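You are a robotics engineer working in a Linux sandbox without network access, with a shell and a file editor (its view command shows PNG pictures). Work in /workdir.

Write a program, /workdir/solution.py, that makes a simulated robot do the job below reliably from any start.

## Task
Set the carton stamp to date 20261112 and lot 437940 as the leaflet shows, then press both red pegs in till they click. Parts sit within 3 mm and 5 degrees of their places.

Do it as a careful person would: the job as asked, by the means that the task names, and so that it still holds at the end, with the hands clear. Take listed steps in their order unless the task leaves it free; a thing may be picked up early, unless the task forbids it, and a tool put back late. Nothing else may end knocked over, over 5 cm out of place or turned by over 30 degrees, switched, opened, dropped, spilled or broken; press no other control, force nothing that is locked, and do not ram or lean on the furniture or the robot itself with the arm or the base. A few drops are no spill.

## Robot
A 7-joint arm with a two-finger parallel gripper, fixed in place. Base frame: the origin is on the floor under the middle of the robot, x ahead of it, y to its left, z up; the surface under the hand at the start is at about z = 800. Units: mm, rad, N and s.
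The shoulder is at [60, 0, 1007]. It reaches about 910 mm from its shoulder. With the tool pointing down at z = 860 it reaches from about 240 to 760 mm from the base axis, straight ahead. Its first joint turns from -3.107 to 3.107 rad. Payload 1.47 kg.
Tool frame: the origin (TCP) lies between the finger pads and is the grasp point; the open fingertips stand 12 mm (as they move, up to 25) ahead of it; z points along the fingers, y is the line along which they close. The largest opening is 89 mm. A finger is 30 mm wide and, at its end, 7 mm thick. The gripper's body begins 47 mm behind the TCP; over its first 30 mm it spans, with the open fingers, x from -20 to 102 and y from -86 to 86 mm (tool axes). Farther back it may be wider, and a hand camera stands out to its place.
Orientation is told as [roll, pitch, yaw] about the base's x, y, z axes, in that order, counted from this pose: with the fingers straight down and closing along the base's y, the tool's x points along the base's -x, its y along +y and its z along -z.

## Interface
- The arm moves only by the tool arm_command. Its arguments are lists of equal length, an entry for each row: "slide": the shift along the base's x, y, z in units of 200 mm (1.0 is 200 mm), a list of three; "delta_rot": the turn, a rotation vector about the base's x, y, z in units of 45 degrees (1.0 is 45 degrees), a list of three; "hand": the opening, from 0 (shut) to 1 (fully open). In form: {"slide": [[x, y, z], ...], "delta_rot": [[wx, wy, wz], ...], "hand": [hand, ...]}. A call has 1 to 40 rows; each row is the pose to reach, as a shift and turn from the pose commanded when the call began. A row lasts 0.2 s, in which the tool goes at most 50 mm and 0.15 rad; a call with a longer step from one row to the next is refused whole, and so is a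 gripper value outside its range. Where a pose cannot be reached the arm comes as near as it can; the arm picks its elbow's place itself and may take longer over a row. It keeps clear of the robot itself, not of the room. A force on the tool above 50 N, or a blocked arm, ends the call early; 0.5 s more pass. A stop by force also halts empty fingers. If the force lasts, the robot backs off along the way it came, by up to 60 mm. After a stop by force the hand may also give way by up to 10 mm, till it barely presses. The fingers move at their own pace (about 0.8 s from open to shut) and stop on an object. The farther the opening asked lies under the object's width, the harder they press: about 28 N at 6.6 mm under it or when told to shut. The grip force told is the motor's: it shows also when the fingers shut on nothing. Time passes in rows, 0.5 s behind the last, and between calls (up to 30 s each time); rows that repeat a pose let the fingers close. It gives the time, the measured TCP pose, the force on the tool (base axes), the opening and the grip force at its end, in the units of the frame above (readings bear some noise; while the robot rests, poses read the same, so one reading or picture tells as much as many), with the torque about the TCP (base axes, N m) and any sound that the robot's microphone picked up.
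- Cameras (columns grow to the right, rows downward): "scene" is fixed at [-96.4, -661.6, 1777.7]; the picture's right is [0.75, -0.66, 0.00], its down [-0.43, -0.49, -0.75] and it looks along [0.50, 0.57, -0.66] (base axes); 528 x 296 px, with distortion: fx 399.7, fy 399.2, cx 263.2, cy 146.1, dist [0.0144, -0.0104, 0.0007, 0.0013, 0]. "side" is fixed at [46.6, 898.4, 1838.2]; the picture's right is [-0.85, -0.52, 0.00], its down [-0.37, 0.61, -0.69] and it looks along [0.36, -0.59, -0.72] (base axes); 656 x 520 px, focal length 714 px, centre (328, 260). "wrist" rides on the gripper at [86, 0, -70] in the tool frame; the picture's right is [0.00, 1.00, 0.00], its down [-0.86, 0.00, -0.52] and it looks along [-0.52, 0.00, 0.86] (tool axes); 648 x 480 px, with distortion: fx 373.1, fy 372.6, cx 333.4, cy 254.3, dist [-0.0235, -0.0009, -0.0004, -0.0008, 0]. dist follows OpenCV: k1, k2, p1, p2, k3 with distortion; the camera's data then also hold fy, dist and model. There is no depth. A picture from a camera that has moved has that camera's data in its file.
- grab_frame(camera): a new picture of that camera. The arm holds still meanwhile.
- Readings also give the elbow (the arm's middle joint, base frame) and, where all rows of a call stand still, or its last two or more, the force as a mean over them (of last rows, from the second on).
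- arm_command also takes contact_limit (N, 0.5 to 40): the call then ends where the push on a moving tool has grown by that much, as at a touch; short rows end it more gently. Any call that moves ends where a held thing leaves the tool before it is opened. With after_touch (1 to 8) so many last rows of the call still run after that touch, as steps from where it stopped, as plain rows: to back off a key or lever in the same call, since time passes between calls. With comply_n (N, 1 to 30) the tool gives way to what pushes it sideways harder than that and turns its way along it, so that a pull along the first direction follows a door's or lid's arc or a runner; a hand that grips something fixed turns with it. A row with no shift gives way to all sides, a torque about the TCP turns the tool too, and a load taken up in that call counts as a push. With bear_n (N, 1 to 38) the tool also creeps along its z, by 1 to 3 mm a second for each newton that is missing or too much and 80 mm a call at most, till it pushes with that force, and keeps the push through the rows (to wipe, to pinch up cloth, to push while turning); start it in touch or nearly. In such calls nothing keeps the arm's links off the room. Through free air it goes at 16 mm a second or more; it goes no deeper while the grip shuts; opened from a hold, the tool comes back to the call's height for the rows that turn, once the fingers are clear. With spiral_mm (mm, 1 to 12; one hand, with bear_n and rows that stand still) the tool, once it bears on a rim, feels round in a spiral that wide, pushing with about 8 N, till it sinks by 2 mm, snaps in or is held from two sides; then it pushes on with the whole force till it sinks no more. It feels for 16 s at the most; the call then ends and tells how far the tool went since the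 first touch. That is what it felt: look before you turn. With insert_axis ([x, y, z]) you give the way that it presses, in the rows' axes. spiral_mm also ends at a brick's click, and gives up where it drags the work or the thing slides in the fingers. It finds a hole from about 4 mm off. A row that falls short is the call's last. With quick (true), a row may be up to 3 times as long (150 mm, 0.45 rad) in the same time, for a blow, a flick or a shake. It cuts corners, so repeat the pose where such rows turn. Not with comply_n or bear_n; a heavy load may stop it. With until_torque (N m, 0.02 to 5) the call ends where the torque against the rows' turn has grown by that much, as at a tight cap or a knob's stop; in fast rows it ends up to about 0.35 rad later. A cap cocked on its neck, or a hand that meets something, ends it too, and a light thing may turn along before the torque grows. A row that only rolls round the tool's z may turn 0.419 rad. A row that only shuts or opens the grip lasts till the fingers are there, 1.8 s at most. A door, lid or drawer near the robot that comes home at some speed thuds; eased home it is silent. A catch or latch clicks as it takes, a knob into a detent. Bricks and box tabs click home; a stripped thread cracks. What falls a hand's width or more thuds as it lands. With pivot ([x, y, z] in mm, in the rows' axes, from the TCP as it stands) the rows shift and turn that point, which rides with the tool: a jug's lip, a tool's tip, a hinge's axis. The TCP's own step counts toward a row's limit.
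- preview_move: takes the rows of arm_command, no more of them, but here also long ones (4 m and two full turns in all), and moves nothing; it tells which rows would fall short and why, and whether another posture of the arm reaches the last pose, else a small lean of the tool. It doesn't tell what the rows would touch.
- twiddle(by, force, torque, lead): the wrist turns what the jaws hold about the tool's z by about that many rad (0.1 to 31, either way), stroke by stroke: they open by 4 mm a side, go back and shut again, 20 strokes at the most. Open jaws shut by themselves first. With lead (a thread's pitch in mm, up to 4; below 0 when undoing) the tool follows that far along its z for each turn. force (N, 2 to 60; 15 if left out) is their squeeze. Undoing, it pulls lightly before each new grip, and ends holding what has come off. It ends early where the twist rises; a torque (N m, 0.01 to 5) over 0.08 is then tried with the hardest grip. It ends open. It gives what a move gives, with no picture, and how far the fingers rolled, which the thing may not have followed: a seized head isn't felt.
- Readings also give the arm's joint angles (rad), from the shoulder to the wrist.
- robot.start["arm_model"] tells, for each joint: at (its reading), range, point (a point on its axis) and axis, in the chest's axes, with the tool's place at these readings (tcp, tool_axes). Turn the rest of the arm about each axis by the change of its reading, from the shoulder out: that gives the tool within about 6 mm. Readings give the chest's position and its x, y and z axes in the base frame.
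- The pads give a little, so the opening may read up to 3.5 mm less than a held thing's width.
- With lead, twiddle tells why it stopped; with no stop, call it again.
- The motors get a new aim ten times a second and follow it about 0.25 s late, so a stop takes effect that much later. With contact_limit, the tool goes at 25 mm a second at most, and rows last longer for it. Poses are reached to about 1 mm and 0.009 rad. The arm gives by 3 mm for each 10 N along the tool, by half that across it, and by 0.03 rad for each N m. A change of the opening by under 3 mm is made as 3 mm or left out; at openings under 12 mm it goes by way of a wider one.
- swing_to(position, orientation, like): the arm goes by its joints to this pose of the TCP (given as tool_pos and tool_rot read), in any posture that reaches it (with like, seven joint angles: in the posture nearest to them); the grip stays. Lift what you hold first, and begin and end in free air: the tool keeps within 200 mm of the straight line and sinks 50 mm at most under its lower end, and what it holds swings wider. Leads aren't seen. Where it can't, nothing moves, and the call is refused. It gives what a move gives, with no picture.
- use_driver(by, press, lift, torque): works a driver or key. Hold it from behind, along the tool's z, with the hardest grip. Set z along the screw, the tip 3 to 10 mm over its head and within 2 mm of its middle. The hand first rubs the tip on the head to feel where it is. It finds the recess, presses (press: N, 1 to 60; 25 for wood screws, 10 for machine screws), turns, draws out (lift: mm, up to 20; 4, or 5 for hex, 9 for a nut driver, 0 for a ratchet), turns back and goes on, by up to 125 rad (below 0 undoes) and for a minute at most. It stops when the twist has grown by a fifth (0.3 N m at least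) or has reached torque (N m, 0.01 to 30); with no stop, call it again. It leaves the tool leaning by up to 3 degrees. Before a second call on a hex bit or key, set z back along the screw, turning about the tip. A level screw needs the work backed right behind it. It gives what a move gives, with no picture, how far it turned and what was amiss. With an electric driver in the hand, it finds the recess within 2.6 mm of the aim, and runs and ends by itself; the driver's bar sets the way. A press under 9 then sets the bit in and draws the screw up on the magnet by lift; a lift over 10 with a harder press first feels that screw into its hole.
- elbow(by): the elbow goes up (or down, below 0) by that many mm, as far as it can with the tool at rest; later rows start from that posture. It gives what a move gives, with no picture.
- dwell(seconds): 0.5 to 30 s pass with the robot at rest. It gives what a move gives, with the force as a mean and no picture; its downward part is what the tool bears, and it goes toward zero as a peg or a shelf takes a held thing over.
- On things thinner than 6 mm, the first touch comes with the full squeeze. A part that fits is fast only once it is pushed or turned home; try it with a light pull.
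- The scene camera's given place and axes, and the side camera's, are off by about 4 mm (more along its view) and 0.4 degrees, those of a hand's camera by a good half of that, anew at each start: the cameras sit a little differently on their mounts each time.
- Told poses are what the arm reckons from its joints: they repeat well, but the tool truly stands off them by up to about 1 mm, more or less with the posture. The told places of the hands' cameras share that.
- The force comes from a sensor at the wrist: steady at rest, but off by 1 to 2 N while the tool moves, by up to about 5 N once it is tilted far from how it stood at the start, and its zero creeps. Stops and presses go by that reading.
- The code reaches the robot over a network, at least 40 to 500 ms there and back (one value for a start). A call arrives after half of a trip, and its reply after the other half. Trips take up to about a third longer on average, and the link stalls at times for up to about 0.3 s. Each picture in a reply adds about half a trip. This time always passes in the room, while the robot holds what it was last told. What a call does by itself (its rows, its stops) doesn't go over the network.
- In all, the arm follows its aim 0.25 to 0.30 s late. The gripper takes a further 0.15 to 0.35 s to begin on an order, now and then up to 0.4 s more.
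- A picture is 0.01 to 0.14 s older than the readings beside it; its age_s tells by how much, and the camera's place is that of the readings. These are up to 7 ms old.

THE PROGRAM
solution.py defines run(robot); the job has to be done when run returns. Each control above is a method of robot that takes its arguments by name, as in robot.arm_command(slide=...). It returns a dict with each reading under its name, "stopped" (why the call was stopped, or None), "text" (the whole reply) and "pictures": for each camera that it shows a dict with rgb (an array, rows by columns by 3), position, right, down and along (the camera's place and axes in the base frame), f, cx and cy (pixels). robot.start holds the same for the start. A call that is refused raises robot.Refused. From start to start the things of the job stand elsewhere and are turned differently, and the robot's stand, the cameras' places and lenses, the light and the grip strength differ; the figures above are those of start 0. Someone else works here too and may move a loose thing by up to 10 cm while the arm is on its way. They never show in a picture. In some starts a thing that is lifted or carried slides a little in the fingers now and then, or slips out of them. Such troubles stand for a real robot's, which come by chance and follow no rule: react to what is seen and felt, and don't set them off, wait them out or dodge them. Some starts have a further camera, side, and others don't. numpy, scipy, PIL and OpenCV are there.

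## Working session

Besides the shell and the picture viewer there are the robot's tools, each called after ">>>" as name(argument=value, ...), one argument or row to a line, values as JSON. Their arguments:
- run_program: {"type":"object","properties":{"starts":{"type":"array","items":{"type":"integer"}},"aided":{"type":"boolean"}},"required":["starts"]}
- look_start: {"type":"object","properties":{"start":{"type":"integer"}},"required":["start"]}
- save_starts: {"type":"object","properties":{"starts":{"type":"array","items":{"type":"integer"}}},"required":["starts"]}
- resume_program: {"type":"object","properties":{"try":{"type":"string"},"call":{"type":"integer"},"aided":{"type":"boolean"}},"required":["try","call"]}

Start 0 reads:
clock: 0.0
tool_pos: [390.9, 248.3, 1118.6]
tool_rot: [0.0, -0.002, 0.002]
force: [0.0, 0.0, 0.0]
torque: [0.0, 0.0, 0.0]
grip_width: 88.8
grasp_force: 0.0
joint angles: [0.71, -0.206, -0.058, 1.826, -0.012, 1.522, -2.489]
elbow: [54.9, -7.8, 1304.9]
chest position: [-0.2, -0.0, 1007.1]
chest axes: [[1.0, 0.0004, 0.0], [-0.0004, 1.0, 0.0], [0.0, 0.0, 1.0]]
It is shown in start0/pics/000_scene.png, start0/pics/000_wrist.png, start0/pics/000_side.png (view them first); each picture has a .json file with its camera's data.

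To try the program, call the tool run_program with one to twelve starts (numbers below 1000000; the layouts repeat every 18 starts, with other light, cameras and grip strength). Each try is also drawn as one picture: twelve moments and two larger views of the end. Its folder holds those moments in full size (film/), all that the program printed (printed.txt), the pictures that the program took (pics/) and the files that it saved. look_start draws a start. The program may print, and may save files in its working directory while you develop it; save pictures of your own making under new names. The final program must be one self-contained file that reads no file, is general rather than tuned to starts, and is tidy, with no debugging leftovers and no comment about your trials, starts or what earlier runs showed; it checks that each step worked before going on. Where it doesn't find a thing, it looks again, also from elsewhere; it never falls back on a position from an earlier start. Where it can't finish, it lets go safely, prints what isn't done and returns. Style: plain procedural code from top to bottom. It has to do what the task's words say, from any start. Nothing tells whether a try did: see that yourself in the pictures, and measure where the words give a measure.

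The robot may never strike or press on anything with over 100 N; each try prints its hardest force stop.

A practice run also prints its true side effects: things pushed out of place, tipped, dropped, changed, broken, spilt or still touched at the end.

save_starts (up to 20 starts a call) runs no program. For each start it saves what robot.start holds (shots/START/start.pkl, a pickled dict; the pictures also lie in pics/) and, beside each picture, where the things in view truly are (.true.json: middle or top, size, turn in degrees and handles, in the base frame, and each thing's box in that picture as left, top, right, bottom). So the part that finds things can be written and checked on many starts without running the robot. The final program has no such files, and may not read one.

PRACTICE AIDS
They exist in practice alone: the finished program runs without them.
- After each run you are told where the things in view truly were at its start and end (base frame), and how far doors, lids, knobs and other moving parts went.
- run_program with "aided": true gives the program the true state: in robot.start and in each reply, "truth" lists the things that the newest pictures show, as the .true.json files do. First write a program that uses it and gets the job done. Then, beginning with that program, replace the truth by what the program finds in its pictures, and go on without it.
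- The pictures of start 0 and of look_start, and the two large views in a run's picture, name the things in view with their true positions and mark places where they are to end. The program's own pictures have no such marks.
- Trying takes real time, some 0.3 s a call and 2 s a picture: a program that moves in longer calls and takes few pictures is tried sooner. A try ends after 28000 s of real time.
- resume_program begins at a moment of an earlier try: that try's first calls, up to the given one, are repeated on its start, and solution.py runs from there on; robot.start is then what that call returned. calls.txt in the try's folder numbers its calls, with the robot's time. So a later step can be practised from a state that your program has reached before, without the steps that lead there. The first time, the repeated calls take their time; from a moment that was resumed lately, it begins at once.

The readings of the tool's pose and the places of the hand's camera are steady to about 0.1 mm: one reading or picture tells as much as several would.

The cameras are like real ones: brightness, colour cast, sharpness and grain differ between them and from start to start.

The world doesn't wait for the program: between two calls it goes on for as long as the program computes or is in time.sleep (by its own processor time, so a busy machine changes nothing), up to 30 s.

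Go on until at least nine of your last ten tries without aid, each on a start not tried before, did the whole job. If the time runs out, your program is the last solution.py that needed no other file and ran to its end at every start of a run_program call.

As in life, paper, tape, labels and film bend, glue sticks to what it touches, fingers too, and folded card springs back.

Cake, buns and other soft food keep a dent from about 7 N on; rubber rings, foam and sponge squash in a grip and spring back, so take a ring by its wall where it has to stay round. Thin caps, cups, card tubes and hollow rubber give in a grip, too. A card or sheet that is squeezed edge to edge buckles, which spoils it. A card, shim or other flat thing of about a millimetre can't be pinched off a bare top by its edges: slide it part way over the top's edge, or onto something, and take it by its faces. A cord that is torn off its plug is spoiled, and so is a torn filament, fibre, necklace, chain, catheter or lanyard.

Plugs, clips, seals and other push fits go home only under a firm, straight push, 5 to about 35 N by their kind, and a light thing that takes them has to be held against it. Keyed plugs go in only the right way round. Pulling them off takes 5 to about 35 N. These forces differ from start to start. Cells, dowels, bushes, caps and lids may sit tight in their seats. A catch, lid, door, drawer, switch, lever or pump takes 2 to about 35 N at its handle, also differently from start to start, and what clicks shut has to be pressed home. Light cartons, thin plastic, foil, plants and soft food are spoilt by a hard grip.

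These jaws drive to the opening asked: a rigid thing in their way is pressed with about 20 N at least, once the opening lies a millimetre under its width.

```bash
cd /workdir; ls -laR . | head -50; cat start0/pics/*.json
```

```text
.:
total 16
drwxr-xr-x  4 agent agent 4096 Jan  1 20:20 .
drwxr-xr-x 22 root  root  4096 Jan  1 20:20 ..
drwxr-xr-x  2 agent agent 4096 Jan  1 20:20 pics
drwxr-xr-x  3 agent agent 4096 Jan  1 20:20 start0

./pics:
total 8
drwxr-xr-x 2 agent agent 4096 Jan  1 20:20 .
drwxr-xr-x 4 agent agent 4096 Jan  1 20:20 ..

./start0:
total 12
drwxr-xr-x 3 agent agent 4096 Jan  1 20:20 .
drwxr-xr-x 4 agent agent 4096 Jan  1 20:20 ..
drwxr-xr-x 2 agent agent 4096 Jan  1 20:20 pics

./start0/pics:
total 1092
drwxr-xr-x 2 agent agent   4096 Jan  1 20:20 .
drwxr-xr-x 3 agent agent   4096 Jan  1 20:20 ..
-rw-r--r-- 1 agent agent    275 Jan  1  1970 000_scene.json
-rw-r--r-- 1 agent agent 228461 Jan  1  1970 000_scene.png
-rw-r--r-- 1 agent agent    195 Jan  1  1970 000_side.json
-rw-r--r-- 1 agent agent 507314 Jan  1  1970 000_side.png
-rw-r--r-- 1 agent agent    275 Jan  1  1970 000_wrist.json
-rw-r--r-- 1 agent agent 356703 Jan  1  1970 000_wrist.png
{"position": [-96.4, -661.6, 1777.7], "right": [0.7522, -0.6589, 0.0], "down": [-0.4331, -0.4944, -0.7537], "along": [0.4966, 0.5669, -0.6572], "f": 399.7, "cx": 263.2, "cy": 146.1, "fy": 399.2, "dist": [0.0144, -0.0104, 0.0007, 0.0013, 0], "model": "radial", "age_s": 0.117}{"position": [46.6, 898.4, 1838.2], "right": [-0.8546, -0.5192, 0.0], "down": [-0.3735, 0.6148, -0.6946], "along": [0.3606, -0.5936, -0.7194], "f": 714.3, "cx": 328.0, "cy": 260.0, "age_s": 0.06}{"position": [305.7, 249.1, 1189.2], "right": [-0.0026, 1.0, -0.0001], "down": [0.8551, 0.0023, 0.5185], "along": [0.5185, 0.0013, -0.8551], "f": 373.1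, "cx": 333.4, "cy": 254.3, "fy": 372.6, "dist": [-0.0235, -0.0009, -0.0004, -0.0008, 0], "model": "radial", "age_s": 0.039}
```

View /workdir/start0/pics/000_scene.png

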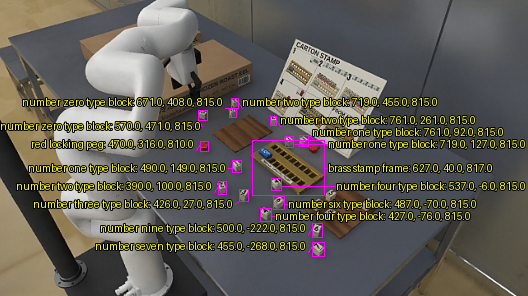

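View /workdir/start0/pics/000_wrist.png

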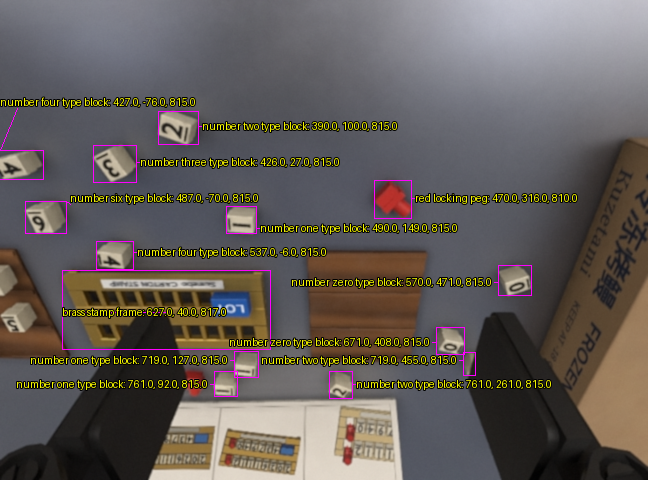

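View /workdir/start0/pics/000_side.png

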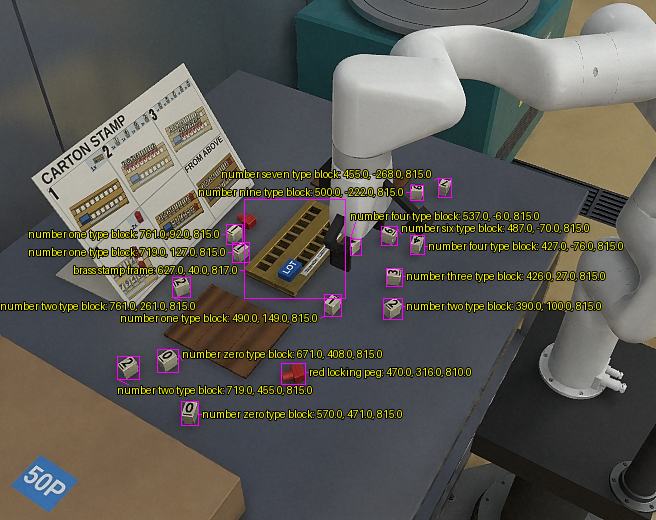

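>>> save_starts(
  starts=[0,1,2,3,4,5,6,7,8,9,10,11,12,13,14,15,16,17],
)

```text
shots/0: start.pkl, pics/000_scene.true.json, pics/000_wrist.true.json, pics/000_side.true.json
shots/1: start.pkl, pics/000_scene.true.json, pics/000_wrist.true.json, pics/000_side.true.json
shots/2: start.pkl, pics/000_scene.true.json, pics/000_wrist.true.json, pics/000_side.true.json
shots/3: start.pkl, pics/000_scene.true.json, pics/000_wrist.true.json, pics/000_side.true.json
shots/4: start.pkl, pics/000_scene.true.json, pics/000_wrist.true.json, pics/000_side.true.json
shots/5: start.pkl, pics/000_scene.true.json, pics/000_wrist.true.json, pics/000_side.true.json
shots/6: start.pkl, pics/000_scene.true.json, pics/000_wrist.true.json, pics/000_side.true.json
shots/7: start.pkl, pics/000_scene.true.json, pics/000_wrist.true.json, pics/000_side.true.json
shots/8: start.pkl, pics/000_scene.true.json, pics/000_wrist.true.json, pics/000_side.true.json
shots/9: start.pkl, pics/000_scene.true.json, pics/000_wrist.true.json, pics/000_side.true.json
shots/10: start.pkl, pics/000_scene.true.json, pics/000_wrist.true.json, pics/000_side.true.json
shots/11: start.pkl, pics/000_scene.true.json, pics/000_wrist.true.json, pics/000_side.true.json
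shots/12: start.pkl, pics/000_scene.true.json, pics/000_wrist.true.json, pics/000_side.true.json
shots/13: start.pkl, pics/000_scene.true.json, pics/000_wrist.true.json, pics/000_side.true.json
shots/14: start.pkl, pics/000_scene.true.json, pics/000_wrist.true.json, pics/000_side.true.json
shots/15: start.pkl, pics/000_scene.true.json, pics/000_wrist.true.json, pics/000_side.true.json
shots/16: start.pkl, pics/000_scene.true.json, pics/000_wrist.true.json, pics/000_side.true.json
shots/17: start.pkl, pics/000_scene.true.json, pics/000_wrist.true.json, pics/000_side.true.json
```

```bash
cd /workdir; ls -R shots | head -40; nproc; free -g; python3 -c "import cv2,scipy,numpy,sys;print(cv2.__version__,scipy.__version__,numpy.__version__,sys.version)"; pip list 2>/dev/null | head -80
```

```text
shots:
0
1
10
11
12
13
14
15
16
17
2
3
4
5
6
7
8
9

shots/0:
pics
start.pkl

shots/0/pics:
000_scene.json
000_scene.png
000_scene.true.json
000_side.json
000_side.png
000_side.true.json
000_wrist.json
000_wrist.png
000_wrist.true.json

shots/1:
pics
start.pkl

shots/1/pics:
2
               total        used        free      shared  buff/cache   available
Mem:               3           0           3           0           0           3
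Swap:              0           0           0
4.12.0 1.16.1 2.3.5 3.13.15 (main, Aug  5 2026, 12:25:43) [GCC 15.3.0]
```

```bash
cd /workdir; cat shots/0/pics/000_wrist.true.json; echo; cat shots/0/pics/000_scene.true.json | head -c 5000; echo; python3 -c "
import pickle
s=pickle.load(open('shots/0/start.pkl','rb'))
for k,v in s.items():
    if k=='pictures':
        for c,p in v.items(): print(c,{a:(b if a!='rgb' else b.shape) for a,b in p.items()})
    else: print(k,':',v)
"
```

```text
{"time_s": 0.0, "things": [{"name": "brass stamp frame", "centre": [627.0, 40.0, 817.0], "size": [244.0, 118.0, 34.0], "yaw": -90.0, "tilt": 0, "foot_top_z": [800.0, 834.0], "box": [62, 270, 270, 349]}, {"name": "number two type block", "centre": [761.0, 261.0, 815.0], "size": [20.0, 28.0, 30.0], "yaw": 150.0, "tilt": 0, "foot_top_z": [800.0, 830.0], "box": [329, 371, 352, 398]}, {"name": "number zero type block", "centre": [570.0, 471.0, 815.0], "size": [20.0, 28.0, 30.0], "yaw": -156.0, "tilt": 0, "foot_top_z": [800.0, 830.0], "box": [498, 265, 531, 295]}, {"name": "number two type block", "centre": [719.0, 455.0, 815.0], "size": [20.0, 28.0, 30.0], "yaw": 165.0, "tilt": 0, "foot_top_z": [800.0, 830.0], "box": [463, 352, 475, 375]}, {"name": "number six type block", "centre": [487.0, -70.0, 815.0], "size": [20.0, 28.0, 30.0], "yaw": -88.0, "tilt": 0, "foot_top_z": [800.0, 830.0], "box": [25, 201, 66, 233]}, {"name": "number one type block", "centre": [761.0, 92.0, 815.0], "size": [20.0, 28.0, 30.0], "yaw": 175.0, "tilt": 0, "foot_top_z": [800.0, 830.0], "box": [214, 371, 237, 396]}, {"name": "number one type block", "centre": [490.0, 149.0, 815.0], "size": [20.0, 28.0, 30.0], "yaw": -5.0, "tilt": 0, "foot_top_z": [800.0, 830.0], "box": [226, 206, 256, 233]}, {"name": "number one type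 block", "centre": [719.0, 127.0, 815.0], "size": [20.0, 28.0, 30.0], "yaw": 171.0, "tilt": 0, "foot_top_z": [800.0, 830.0], "box": [234, 351, 258, 377]}, {"name": "number two type block", "centre": [390.0, 100.0, 815.0], "size": [20.0, 28.0, 30.0], "yaw": 159.0, "tilt": 0, "foot_top_z": [800.0, 830.0], "box": [158, 111, 198, 144]}, {"name": "number four type block", "centre": [427.0, -76.0, 815.0], "size": [20.0, 28.0, 30.0], "yaw": 10.0, "tilt": 0, "foot_top_z": [800.0, 830.0], "box": [-8, 150, 43, 179]}, {"name": "number three type block", "centre": [426.0, 27.0, 815.0], "size": [20.0, 28.0, 30.0], "yaw": -67.0, "tilt": 0, "foot_top_z": [800.0, 830.0], "box": [93, 145, 136, 182]}, {"name": "number seven type block", "centre": [455.0, -268.0, 815.0], "size": [20.0, 28.0, 30.0], "yaw": 6.0, "tilt": 0, "foot_top_z": [800.0, 830.0]}, {"name": "number nine type block", "centre": [500.0, -222.0, 815.0], "size": [20.0, 28.0, 30.0], "yaw": 113.0, "tilt": 0, "foot_top_z": [800.0, 830.0]}, {"name": "number four type block", "centre": [537.0, -6.0, 815.0], "size": [20.0, 28.0, 30.0], "yaw": -9.0, "tilt": 0, "foot_top_z": [800.0, 830.0], "box": [96, 241, 133, 269]}, {"name": "number zero type block", "centre": [671.0, 408.0, 815.0], "size": [20.0, 28.0, 30.0], "yaw": 165.0, "tilt": 0, "foot_top_z": [800.0, 830.0], "box": [436, 327, 464, 354]}, {"name": "red locking peg", "centre": [470.0, 316.0, 810.0], "size": [20.0, 28.0, 40.0], "yaw": -130.0, "tilt": 90, "foot_top_z": [800.0, 820.0], "box": [374, 180, 411, 218]}]}
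{"time_s": 0.0, "things": [{"name": "brass stamp frame", "centre": [627.0, 40.0, 817.0], "size": [244.0, 118.0, 34.0], "yaw": -90.0, "tilt": 0, "foot_top_z": [800.0, 834.0], "box": [252, 140, 324, 195]}, {"name": "number two type block", "centre": [761.0, 261.0, 815.0], "size": [20.0, 28.0, 30.0], "yaw": 150.0, "tilt": 0, "foot_top_z": [800.0, 830.0], "box": [270, 116, 276, 125]}, {"name": "number zero type block", "centre": [570.0, 471.0, 815.0], "size": [20.0, 28.0, 30.0], "yaw": -156.0, "tilt": 0, "foot_top_z": [800.0, 830.0], "box": [198, 110, 207, 120]}, {"name": "number two type block", "centre": [719.0, 455.0, 815.0], "size": [20.0, 28.0, 30.0], "yaw": 165.0, "tilt": 0, "foot_top_z": [800.0, 830.0], "box": [231, 98, 238, 108]}, {"name": "number six type block", "centre": [487.0, -70.0, 815.0], "size": [20.0, 28.0, 30.0], "yaw": -88.0, "tilt": 0, "foot_top_z": [800.0, 830.0], "box": [273, 196, 284, 209]}, {"name": "number one type block", "centre": [761.0, 92.0, 815.0], "size": [20.0, 28.0, 30.0], "yaw": 175.0, "tilt": 0, "foot_top_z": [800.0, 830.0], "box": [299, 135, 308, 146]}, {"name": "number one type block", "centre": [490.0, 149.0, 815.0], "size": [20.0, 28.0, 30.0], "yaw": -5.0, "tilt": 0, "foot_top_z": [800.0, 830.0], "box": [232, 160, 241, 172]}, {"name": "number one type block", "centre": [719.0, 127.0, 815.0], "size": [20.0, 28.0, 30.0], "yaw": 171.0, "tilt": 0, "foot_top_z": [800.0, 830.0], "box": [285, 136, 293, 147]}, {"name": "number two type block", "centre": [390.0, 100.0, 815.0], "size": [20.0, 28.0, 30.0], "yaw": 159.0, "tilt": 0, "foot_top_z": [800.0, 830.0], "box": [218, 181, 226, 194]}, {"name": "number four type block", "centre": [427.0, -76.0, 815.0], "size": [20.0, 28.0, 30.0], "yaw": 10.0, "tilt": 0, "foot_top_z": [800.0, 830.0], "box": [260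, 208, 271, 221]}, {"name": "number three type block", "centre": [426.0, 27.0, 815.0], "size": [20.0, 28.0, 30.0], "yaw": -67.0, "tilt": 0, "foot_top_z": [800.0, 830.0], "box": [239, 189, 248, 201]}, {"name": "number seven type block", "centre": [455.0, -268.0, 815.0], "size": [20.0, 28.0, 30.0], "yaw": 6.0, "tilt": 0, "foot_top_z": [800.0, 830.0], "box": [312, 242, 324, 256]}, {"name": "number nine type block", "centre": [500.0, -222.0, 815.0], "size": [20.0, 28.0, 30.0], "yaw": 113.0, "tilt": 0, "foot_top_z": [800.0, 830.0], "box": [312, 223, 322, 237]}, {"name": "number four type block", "centre": [537.0, -6.0, 815.0], "size": [20.0, 28.0, 30.0], "yaw": -9.0, "tilt": 0, "foot_top_z": [800.0, 830.0], "box": [271, 178, 281, 190]}, {"name": "number zero type block", "centre": [671.0, 408.0, 815.0], "size": [20.0, 28.0, 30.0], "yaw": 165.0, "tilt": 0, "foot_top_z": [800.0, 830.0], "box": [229, 108, 236, 117]}, {"name": "red locking peg", "centre": [470.0, 316.0, 810.0], "size": [20.0, 28.0, 40.0], "yaw": -130.0, "tilt": 90, "foot_top_z": [800.0, 820.0], "box": [200, 141, 208, 151]}]}
stopped : None
text : clock: 0.0
tool_pos: [390.9, 248.3, 1118.6]
tool_rot: [0.0, -0.002, 0.002]
force: [0.0, 0.0, 0.0]
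torque: [0.0, 0.0, 0.0]
grip_width: 88.8
grasp_force: 0.0
joint angles: [0.71, -0.206, -0.058, 1.826, -0.012, 1.522, -2.489]
elbow: [54.9, -7.8, 1304.9]
chest position: [-0.2, -0.0, 1007.1]
chest axes: [[1.0, 0.0004, 0.0], [-0.0004, 1.0, 0.0], [0.0, 0.0, 1.0]]
clock : 0.0
tool_pos : [390.9, 248.3, 1118.6]
tool_rot : [0.0, -0.002, 0.002]
force : [0.0, 0.0, 0.0]
torque : [0.0, 0.0, 0.0]
grip_width : 88.8
grasp_force : 0.0
joint angles : [0.71, -0.206, -0.058, 1.826, -0.012, 1.522, -2.489]
elbow : [54.9, -7.8, 1304.9]
chest position : [-0.2, -0.0, 1007.1]
chest axes : [[1.0, 0.0004, 0.0], [-0.0004, 1.0, 0.0], [0.0, 0.0, 1.0]]
scene {'position': array([ -96.4, -661.6, 1777.7]), 'right': array([ 0.7522, -0.6589,  0.    ]), 'down': array([-0.4331, -0.4944, -0.7537]), 'along': array([ 0.4966,  0.5669, -0.6572]), 'f': 399.7, 'cx': 263.2, 'cy': 146.1, 'fy': 399.2, 'dist': array([ 0.0144, -0.0104,  0.0007,  0.0013,  0.    ]), 'model': 'radial', 'age_s': 0.117, 'rgb': (296, 528, 3)}
wrist {'position': array([ 305.7,  249.1, 1189.2]), 'right': array([-2.6e-03,  1.0e+00, -1.0e-04]), 'down': array([0.8551, 0.0023, 0.5185]), 'along': array([ 0.5185,  0.0013, -0.8551]), 'f': 373.1, 'cx': 333.4, 'cy': 254.3, 'fy': 372.6, 'dist': array([-0.0235, -0.0009, -0.0004, -0.0008,  0.    ]), 'model': 'radial', 'age_s': 0.039, 'rgb': (480, 648, 3)}
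side {'position': array([  46.6,  898.4, 1838.2]), 'right': array([-0.8546, -0.5192,  0.    ]), 'down': array([-0.3735,  0.6148, -0.6946]), 'along': array([ 0.3606, -0.5936, -0.7194]), 'f': 714.3, 'cx': 328.0, 'cy': 260.0, 'age_s': 0.06, 'rgb': (520, 656, 3)}
arm_model : {'at': [0.71, -0.20612, -0.0576, 1.82544, -0.01239, 1.52105, -2.48814], 'range': [[-3.05433, 3.05433], [-2.02458, 2.05949], [-3.05433, 3.05433], [-0.05236, 3.15905], [-3.05433, 3.05433], [-1.65806, 3.10669], [-3.05433, 3.05433]], 'point': [[60.0, 0.0, 0.0], [60.0, 0.0, 0.0], [14.5, -39.1, 286.8], [55.4, -7.9, 297.5], [330.4, 201.8, 358.2], [330.4, 201.8, 358.2], [390.8, 248.1, 261.3]], 'axis': [[0.0, 0.0, 1.0], [-0.6518, 0.7584, 0.0], [-0.1552, -0.1334, 0.9788], [-0.608, 0.7938, 0.0118], [0.7926, 0.6078, -0.0488], [-0.6086, 0.7935, -0.0006], [0.0011, 0.0, -1.0]], 'slides': [False, False, False, False, False, False, False], 'tcp': [391.0, 248.1, 111.5], 'tool_axes': [[-1.0, -0.0008, -0.0011], [-0.0008, 1.0, 0.0], [0.0011, 0.0, -1.0]]}
```

View /workdir/shots/0/pics/000_wrist.png

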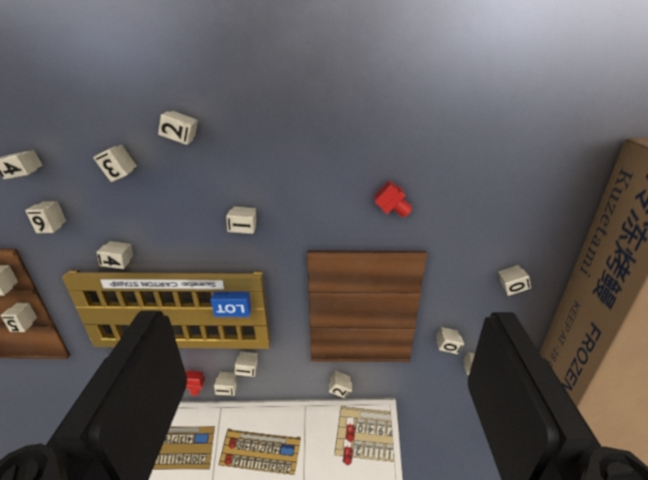

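View /workdir/shots/0/pics/000_side.png

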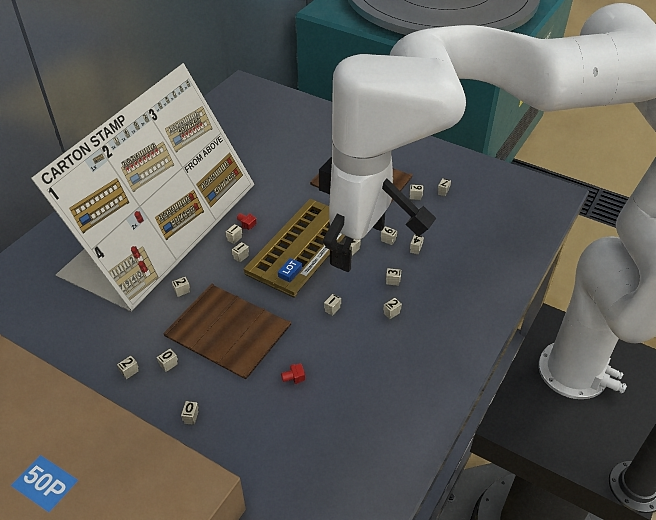

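```bash
cd /workdir; mkdir -p view; cat > tools_mont.py <<'E'
import sys,cv2,numpy as np
def mont(files,out,cols=3,scale=1.0,labels=None):
    ims=[]
    for i,f in enumerate(files):
        im=cv2.imread(f) if isinstance(f,str) else f
        if im is None: continue
        im=cv2.resize(im,None,fx=scale,fy=scale,interpolation=cv2.INTER_AREA if scale<1 else cv2.INTER_CUBIC)
        cv2.putText(im,str(labels[i]) if labels else (f if isinstance(f,str) else ''),(4,14),0,0.45,(0,255,255),1)
        ims.append(im)
    h=max(i.shape[0] for i in ims); w=max(i.shape[1] for i in ims)
    rows=(len(ims)+cols-1)//cols
    M=np.zeros((rows*h,cols*w,3),np.uint8)
    for k,i in enumerate(ims):
        M[k//cols*h:k//cols*h+i.shape[0],k%cols*w:k%cols*w+i.shape[1]]=i
    cv2.imwrite(out,M)
if __name__=='__main__':
    mont(sys.argv[4:],sys.argv[1],int(sys.argv[2]),float(sys.argv[3]))
E
python3 tools_mont.py view/a.png 3 1 shots/{1,2,3,4,5,6,7,8,9}/pics/000_scene.png
python3 tools_mont.py view/b.png 3 0.85 shots/{1,2,3,4,5,6,7,8,9}/pics/000_wrist.png
python3 - <<'E'
import json,pickle
for s in range(18):
    st=pickle.load(open(f'shots/{s}/start.pkl','rb'))
    th={}
    for c in st['pictures']:
        for t in json.load(open(f'shots/{s}/pics/000_{c}.true.json'))['things']:
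            th[(t['name'],tuple(t['centre']))]=t
    print(s,list(st['pictures']),st['tool_pos'],st['tool_rot'],st['chest position'],len(th),st['pictures']['wrist']['rgb'].shape,st['pictures']['wrist']['f'])
    print('   ',' '.join(f"{k[0].replace('number ','').replace(' type block','').replace('red locking ','').replace('brass stamp ','')}({k[1][0]:.0f},{k[1][1]:.0f},{k[1][2]:.0f}|{t['yaw']:.0f},{t['tilt']})" for k,t in th.items()))
E
```

```text
0 ['scene', 'wrist', 'side'] [390.9, 248.3, 1118.6] [0.0, -0.002, 0.002] [-0.2, -0.0, 1007.1] 16 (480, 648, 3) 373.1
    frame(627,40,817|-90,0) two(761,261,815|150,0) zero(570,471,815|-156,0) two(719,455,815|165,0) six(487,-70,815|-88,0) one(761,92,815|175,0) one(490,149,815|-5,0) one(719,127,815|171,0) two(390,100,815|159,0) four(427,-76,815|10,0) three(426,27,815|-67,0) seven(455,-268,815|6,0) nine(500,-222,815|113,0) four(537,-6,815|-9,0) zero(671,408,815|165,0) peg(470,316,810|-130,90)
1 ['scene', 'wrist', 'side'] [392.0, 363.3, 1101.8] [0.0, 0.0, 0.002] [-0.3, -0.1, 1007.0] 16 (480, 648, 3) 373.1
    frame(673,10,817|86,0) two(544,118,815|-2,0) zero(447,223,815|35,0) two(549,400,815|-60,0) six(681,-360,815|73,0) one(558,176,815|98,0) one(471,91,815|176,0) one(690,403,815|143,0) two(823,335,815|13,0) four(572,-11,815|-39,0) three(510,286,815|-30,0) seven(476,-145,815|-21,0) nine(570,44,815|143,0) four(497,17,815|103,0) zero(618,253,821|86,0) peg(402,124,810|-60,90)
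2 ['scene', 'wrist', 'side'] [407.6, -219.0, 1088.2] [0.0, 0.0, 0.0] [-0.0, 0.1, 1007.2] 16 (480, 648, 3) 373.1
    frame(526,-59,817|3,0) two(688,133,815|-147,0) zero(597,55,815|-132,0) two(352,162,815|64,0) six(495,-299,815|107,0) one(729,403,815|-59,0) one(594,109,815|-151,0) one(686,470,815|147,0) two(576,435,815|-178,0) four(644,-232,821|-172,0) three(522,201,815|9,0) seven(438,-193,815|75,0) nine(717,-100,815|10,0) four(664,59,815|-145,0) zero(510,89,815|158,0) peg(414,283,810|71,90)
3 ['scene', 'wrist', 'side'] [378.5, 100.2, 1111.2] [0.0, 0.0, 0.002] [0.0, -0.1, 1007.1] 16 (480, 648, 3) 373.1
    frame(637,116,817|-88,0) two(734,4,815|19,0) zero(610,479,815|11,0) two(354,292,815|-91,0) six(519,-139,815|79,0) one(762,140,815|-103,0) one(485,219,815|-6,0) one(492,78,815|-52,0) two(765,194,815|120,0) four(715,-217,821|66,0) three(483,328,815|-34,0) seven(422,-175,815|85,0) nine(590,-64,815|-89,0) four(524,-19,815|41,0) zero(790,407,815|41,0) peg(449,-13,810|-6,90)
4 ['scene', 'wrist', 'side'] [493.7, -192.7, 1094.4] [0.0, 0.0, 0.002] [-0.0, -0.1, 1007.2] 16 (480, 648, 3) 373.1
    frame(370,43,817|-90,0) two(683,278,815|77,0) zero(666,125,815|-10,0) two(504,275,815|0,0) six(658,-31,815|26,0) one(503,207,822|40,4) one(690,-131,815|-163,0) one(601,-39,815|-131,0) two(736,-82,815|-154,0) four(542,-24,815|-153,0) three(699,344,815|99,0) seven(684,-82,815|-148,0) nine(481,-127,815|-11,0) four(577,-161,815|-43,0) zero(739,150,815|88,0) peg(704,24,810|87,90)
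5 ['scene', 'wrist', 'side'] [398.5, 65.1, 1137.7] [0.0, 0.0, 0.002] [0.1, -0.0, 1006.9] 16 (480, 648, 3) 373.1
    frame(609,-88,817|-96,0) two(824,277,815|-169,0) zero(737,200,815|60,0) two(491,5,815|97,0) six(578,-411,815|-79,0) one(719,-153,815|-58,0) one(458,73,815|-1,0) one(638,362,815|54,0) two(585,335,815|54,0) four(782,-332,815|-134,0) three(396,-142,815|101,0) seven(431,-370,815|-104,0) nine(453,-444,815|145,0) four(630,-435,815|117,0) zero(600,187,821|173,0) peg(430,278,810|-21,90)
6 ['scene', 'wrist', 'side'] [97.5, 479.7, 1146.0] [0.0, 0.0, 0.0] [-0.0, -0.1, 1007.0] 16 (480, 648, 3) 373.1
    frame(623,251,817|-41,0) two(727,295,815|-145,0) zero(449,180,815|164,0) two(508,360,815|-126,0) six(559,12,815|-147,0) one(328,503,815|-26,0) one(387,555,815|-139,0) one(438,596,815|139,0) two(373,204,815|17,0) four(613,451,815|-65,0) three(419,248,815|-64,0) seven(551,81,815|32,0) nine(570,163,815|90,0) four(675,-69,815|88,0) zero(643,408,815|36,0) peg(577,546,810|-39,90)
7 ['scene', 'wrist', 'side'] [471.6, -208.3, 1071.5] [0.0, 0.0, 0.0] [-0.0, 0.1, 1007.1] 16 (480, 648, 3) 373.1
    frame(581,11,817|-88,0) two(474,-25,815|93,0) zero(419,236,815|-105,0) two(510,173,815|-162,0) six(827,-224,815|-139,0) one(475,418,815|102,0) one(436,161,815|36,0) one(740,435,815|43,0) two(446,81,815|45,0) four(613,-368,815|-21,0) three(479,288,815|89,0) seven(678,-103,815|-167,0) nine(423,-77,815|114,0) four(735,14,815|18,0) zero(382,123,815|-134,0) peg(739,-51,810|-73,90)
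8 ['scene', 'wrist', 'side'] [233.4, 367.9, 1077.1] [0.002, 0.0, -0.002] [-0.2, 0.2, 1006.9] 16 (480, 648, 3) 373.1
    frame(628,114,817|-89,0) two(597,543,815|-161,0) zero(691,508,815|44,0) two(364,236,815|24,0) six(772,51,815|-180,0) one(532,110,815|85,0) one(683,277,815|94,0) one(727,236,815|-104,0) two(501,294,815|-50,0) four(462,-50,815|-175,0) three(502,394,810|-147,90) seven(434,23,815|-48,0) nine(732,185,815|-173,0) four(773,-168,815|-11,0) zero(460,432,815|134,0) peg(413,152,810|-179,90)
9 ['scene', 'wrist', 'side'] [383.4, 80.3, 1116.1] [0.0, 0.0, 0.0] [0.0, 0.1, 1007.0] 16 (480, 648, 3) 373.1
    frame(565,316,817|-43,0) two(374,290,815|139,0) zero(219,381,815|10,0) two(253,451,815|96,0) six(766,-11,815|123,0) one(371,372,815|-91,0) one(164,480,815|119,0) one(560,484,815|78,0) two(454,280,815|-86,0) four(624,445,815|67,0) three(492,487,810|-39,90) seven(484,177,815|160,0) nine(486,110,815|171,0) four(863,296,815|122,0) zero(446,647,815|124,0) peg(434,214,810|8,90)
10 ['scene', 'wrist', 'side'] [403.1, -80.0, 1139.0] [0.0, 0.0, 0.002] [-0.1, 0.2, 1007.0] 16 (480, 648, 3) 373.1
    frame(683,59,817|-2,0) two(618,357,815|-178,0) zero(404,96,815|93,0) two(454,-75,815|109,0) six(523,-85,815|7,0) one(550,166,815|-138,0) one(621,154,821|9,0) one(402,160,815|-179,0) two(553,-146,815|-124,0) four(457,-134,815|-2,0) three(699,-72,815|46,0) seven(534,-339,815|-13,0) nine(601,-44,815|-173,0) four(668,-404,815|-147,0) zero(826,204,815|-56,0) peg(813,-166,810|-114,90)
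11 ['scene', 'wrist', 'side'] [419.9, -3.4, 1075.2] [0.0, 0.0, 0.002] [-0.0, -0.0, 1006.9] 16 (480, 648, 3) 373.1
    frame(613,66,817|-90,0) two(543,251,815|-59,0) zero(673,478,815|-137,0) two(728,143,815|-58,0) six(687,-296,815|-120,0) one(491,333,815|-71,0) one(736,95,815|141,0) one(737,378,815|158,0) two(507,443,815|76,0) four(472,34,815|58,0) three(601,496,815|-177,0) seven(491,-163,815|6,0) nine(515,-21,815|-51,0) four(521,-82,815|-1,0) zero(669,231,814|164,90) peg(436,224,810|86,90)
12 ['scene', 'wrist', 'side'] [471.8, -113.7, 1088.4] [0.0, 0.002, 0.0] [-0.0, -0.0, 1006.8] 16 (480, 648, 3) 373.1
    frame(763,21,817|-94,0) two(552,-46,815|-32,0) zero(518,170,815|94,0) two(607,454,815|-34,0) six(601,88,815|-67,0) one(851,269,815|-168,0) one(645,-42,815|-137,0) one(654,167,815|40,0) two(642,401,810|-83,90) four(685,-317,815|109,0) three(730,360,821|118,0) seven(770,-346,815|-133,0) nine(602,-90,815|-74,0) four(544,-163,815|-49,0) zero(613,30,815|66,0) peg(538,95,810|162,90)
13 ['scene', 'wrist', 'side'] [373.0, 118.8, 1077.4] [0.0, 0.0, 0.0] [-0.1, 0.1, 1007.1] 16 (480, 648, 3) 373.1
    frame(556,330,817|-45,0) two(705,314,815|115,0) zero(277,331,815|-97,0) two(442,435,818|27,21) six(729,277,815|131,0) one(416,207,815|-21,0) one(429,267,815|-170,0) one(357,343,815|-139,0) two(281,646,815|18,0) four(547,155,815|86,0) three(490,247,815|35,0) seven(624,-17,815|-48,0) nine(358,187,815|-9,0) four(888,207,815|164,0) zero(328,485,821|-137,0) peg(552,554,810|169,90)
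14 ['scene', 'wrist', 'side'] [477.0, -207.2, 1065.7] [0.0, 0.0, 0.0] [0.1, 0.1, 1007.0] 16 (480, 648, 3) 373.1
    frame(592,-2,817|-86,0) two(635,140,810|94,90) zero(641,261,821|7,0) two(407,118,815|-167,0) six(726,-146,815|163,0) one(464,349,815|62,0) one(575,139,810|-89,90) one(660,389,815|154,0) two(475,19,815|-15,0) four(543,-161,815|-12,0) three(722,-57,815|84,0) seven(628,-412,815|174,0) nine(498,-102,815|179,0) four(334,-179,815|-77,0) zero(703,178,821|-69,0) peg(483,-206,810|156,90)
15 ['scene', 'wrist', 'side'] [400.6, -64.4, 1122.7] [0.0, 0.0, 0.004] [-0.2, 0.2, 1007.1] 16 (480, 648, 3) 373.1
    frame(579,20,817|-97,0) two(377,168,815|72,0) zero(578,229,821|-22,0) two(548,354,815|48,0) six(647,-147,815|-63,0) one(397,292,815|151,0) one(633,396,815|91,0) one(686,82,815|33,0) two(701,27,815|-136,0) four(511,-395,815|61,0) three(764,325,815|18,0) seven(541,-144,815|41,0) nine(445,-211,815|-25,0) four(435,-265,815|-30,0) zero(509,269,815|-138,0) peg(425,-14,810|178,90)
16 ['scene', 'wrist', 'side'] [437.7, -150.4, 1094.3] [0.0, 0.0, 0.0] [0.0, -0.1, 1007.1] 16 (480, 648, 3) 373.1
    frame(627,-60,817|-90,0) two(683,238,821|111,0) zero(728,-52,815|165,0) two(451,87,815|-167,0) six(460,12,815|-74,0) one(575,330,815|83,0) one(745,62,815|-41,0) one(518,66,815|8,0) two(539,-64,815|-38,0) four(651,-445,815|33,0) three(779,268,815|-124,0) seven(496,-124,815|173,0) nine(736,-212,815|78,0) four(591,-212,815|-112,0) zero(754,180,815|-83,0) peg(530,-191,810|-116,90)
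17 ['scene', 'wrist', 'side'] [65.7, 465.4, 1149.9] [0.0, 0.0, 0.002] [0.1, 0.1, 1007.2] 16 (480, 648, 3) 373.1
    frame(380,365,817|31,0) two(413,614,815|61,0) zero(264,699,821|-128,0) two(175,620,821|120,0) six(620,119,815|-139,0) one(201,780,815|-78,0) one(356,514,815|108,0) one(285,815,815|0,0) two(379,588,815|58,0) four(427,149,815|-140,0) three(551,473,815|43,0) seven(506,211,815|-131,0) nine(641,202,815|57,0) four(535,71,815|86,0) zero(173,438,815|26,0) peg(100,477,810|-118,90)
```

View /workdir/view/a.png

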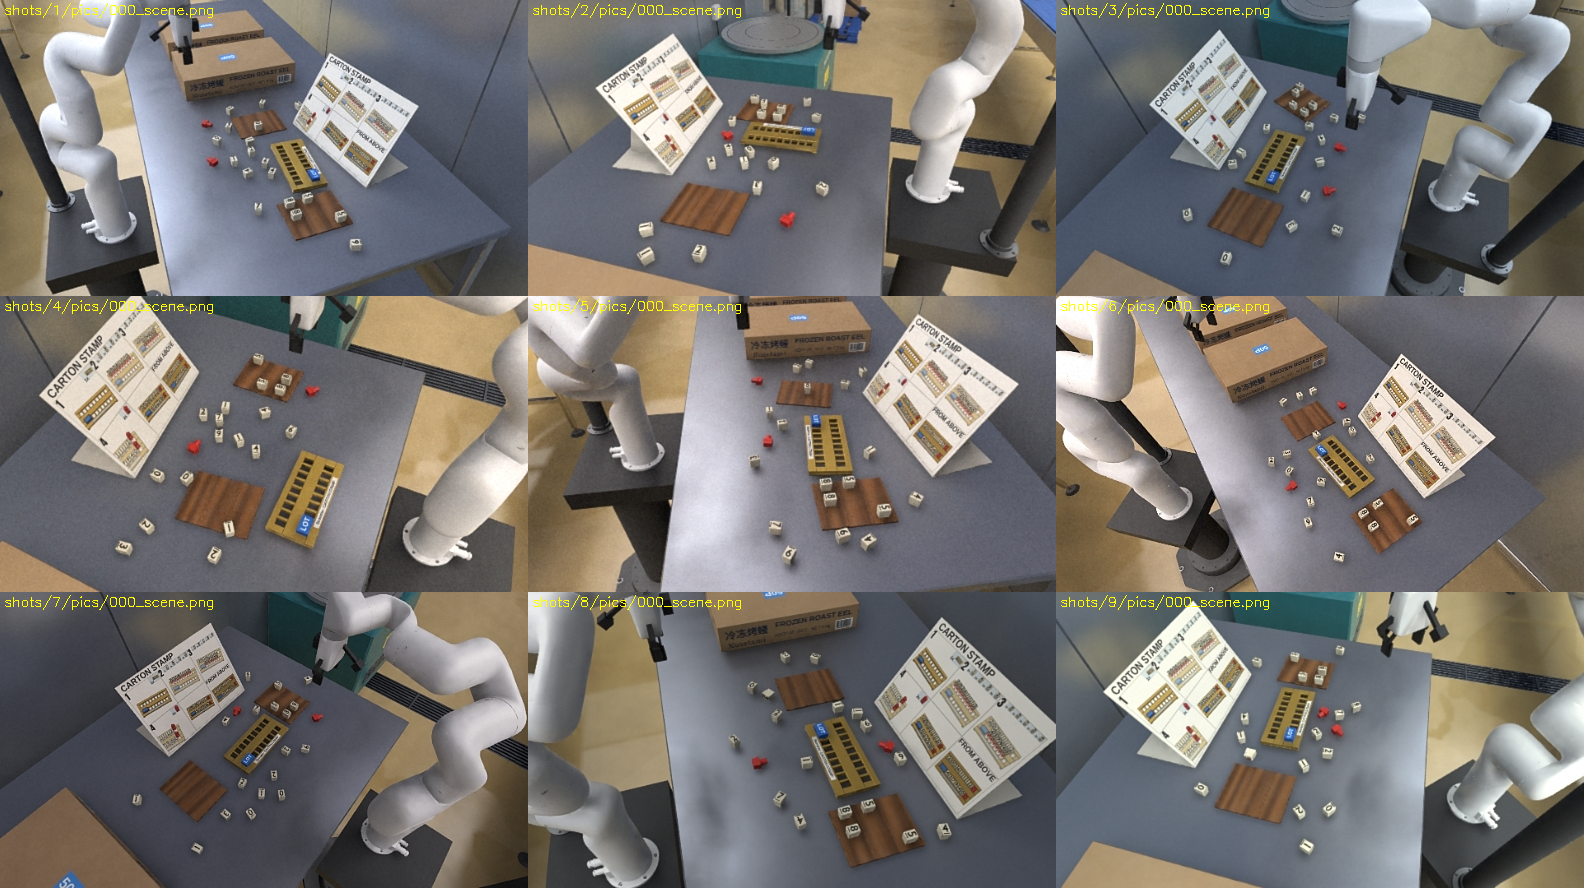

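View /workdir/view/b.png

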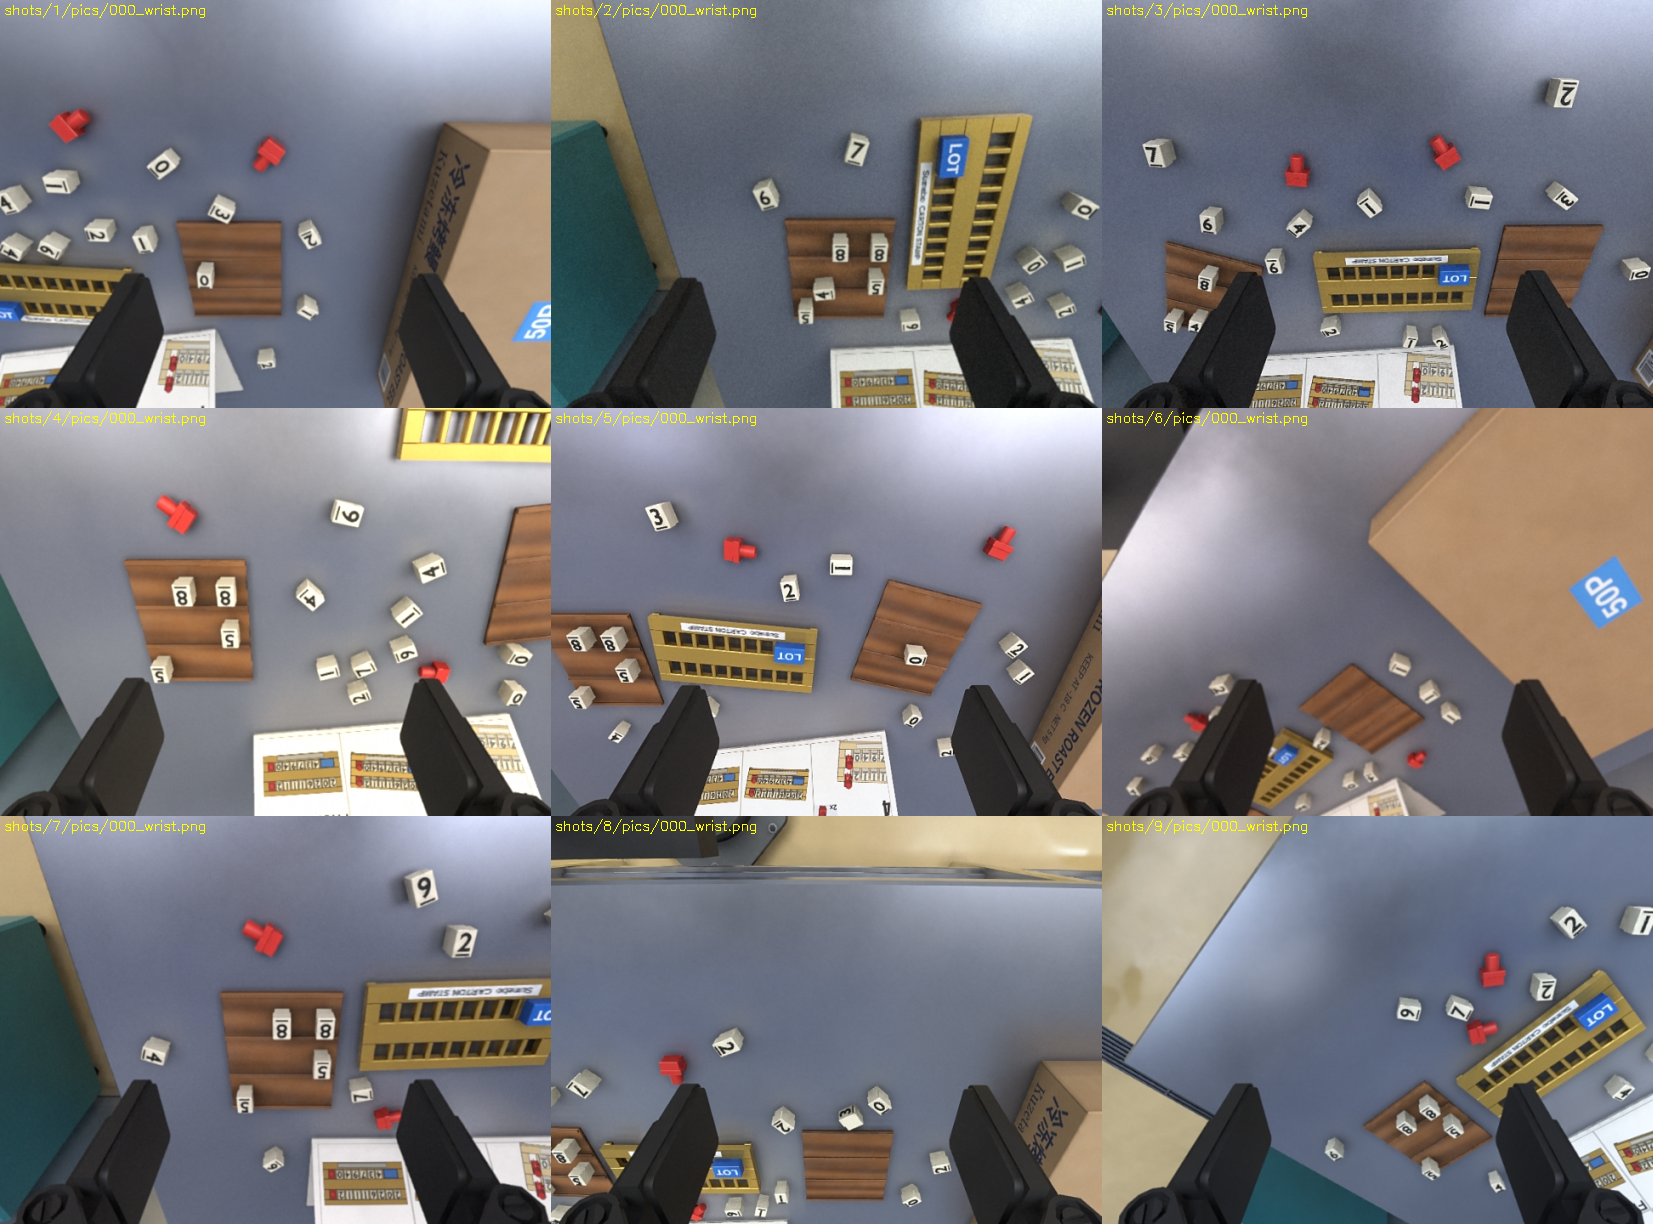

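```bash
cd /workdir; python3 tools_mont.py view/a.png 3 0.85 shots/{10,11,12,13,14,15,16,17}/pics/000_side.png
```

```text
(no output)
```

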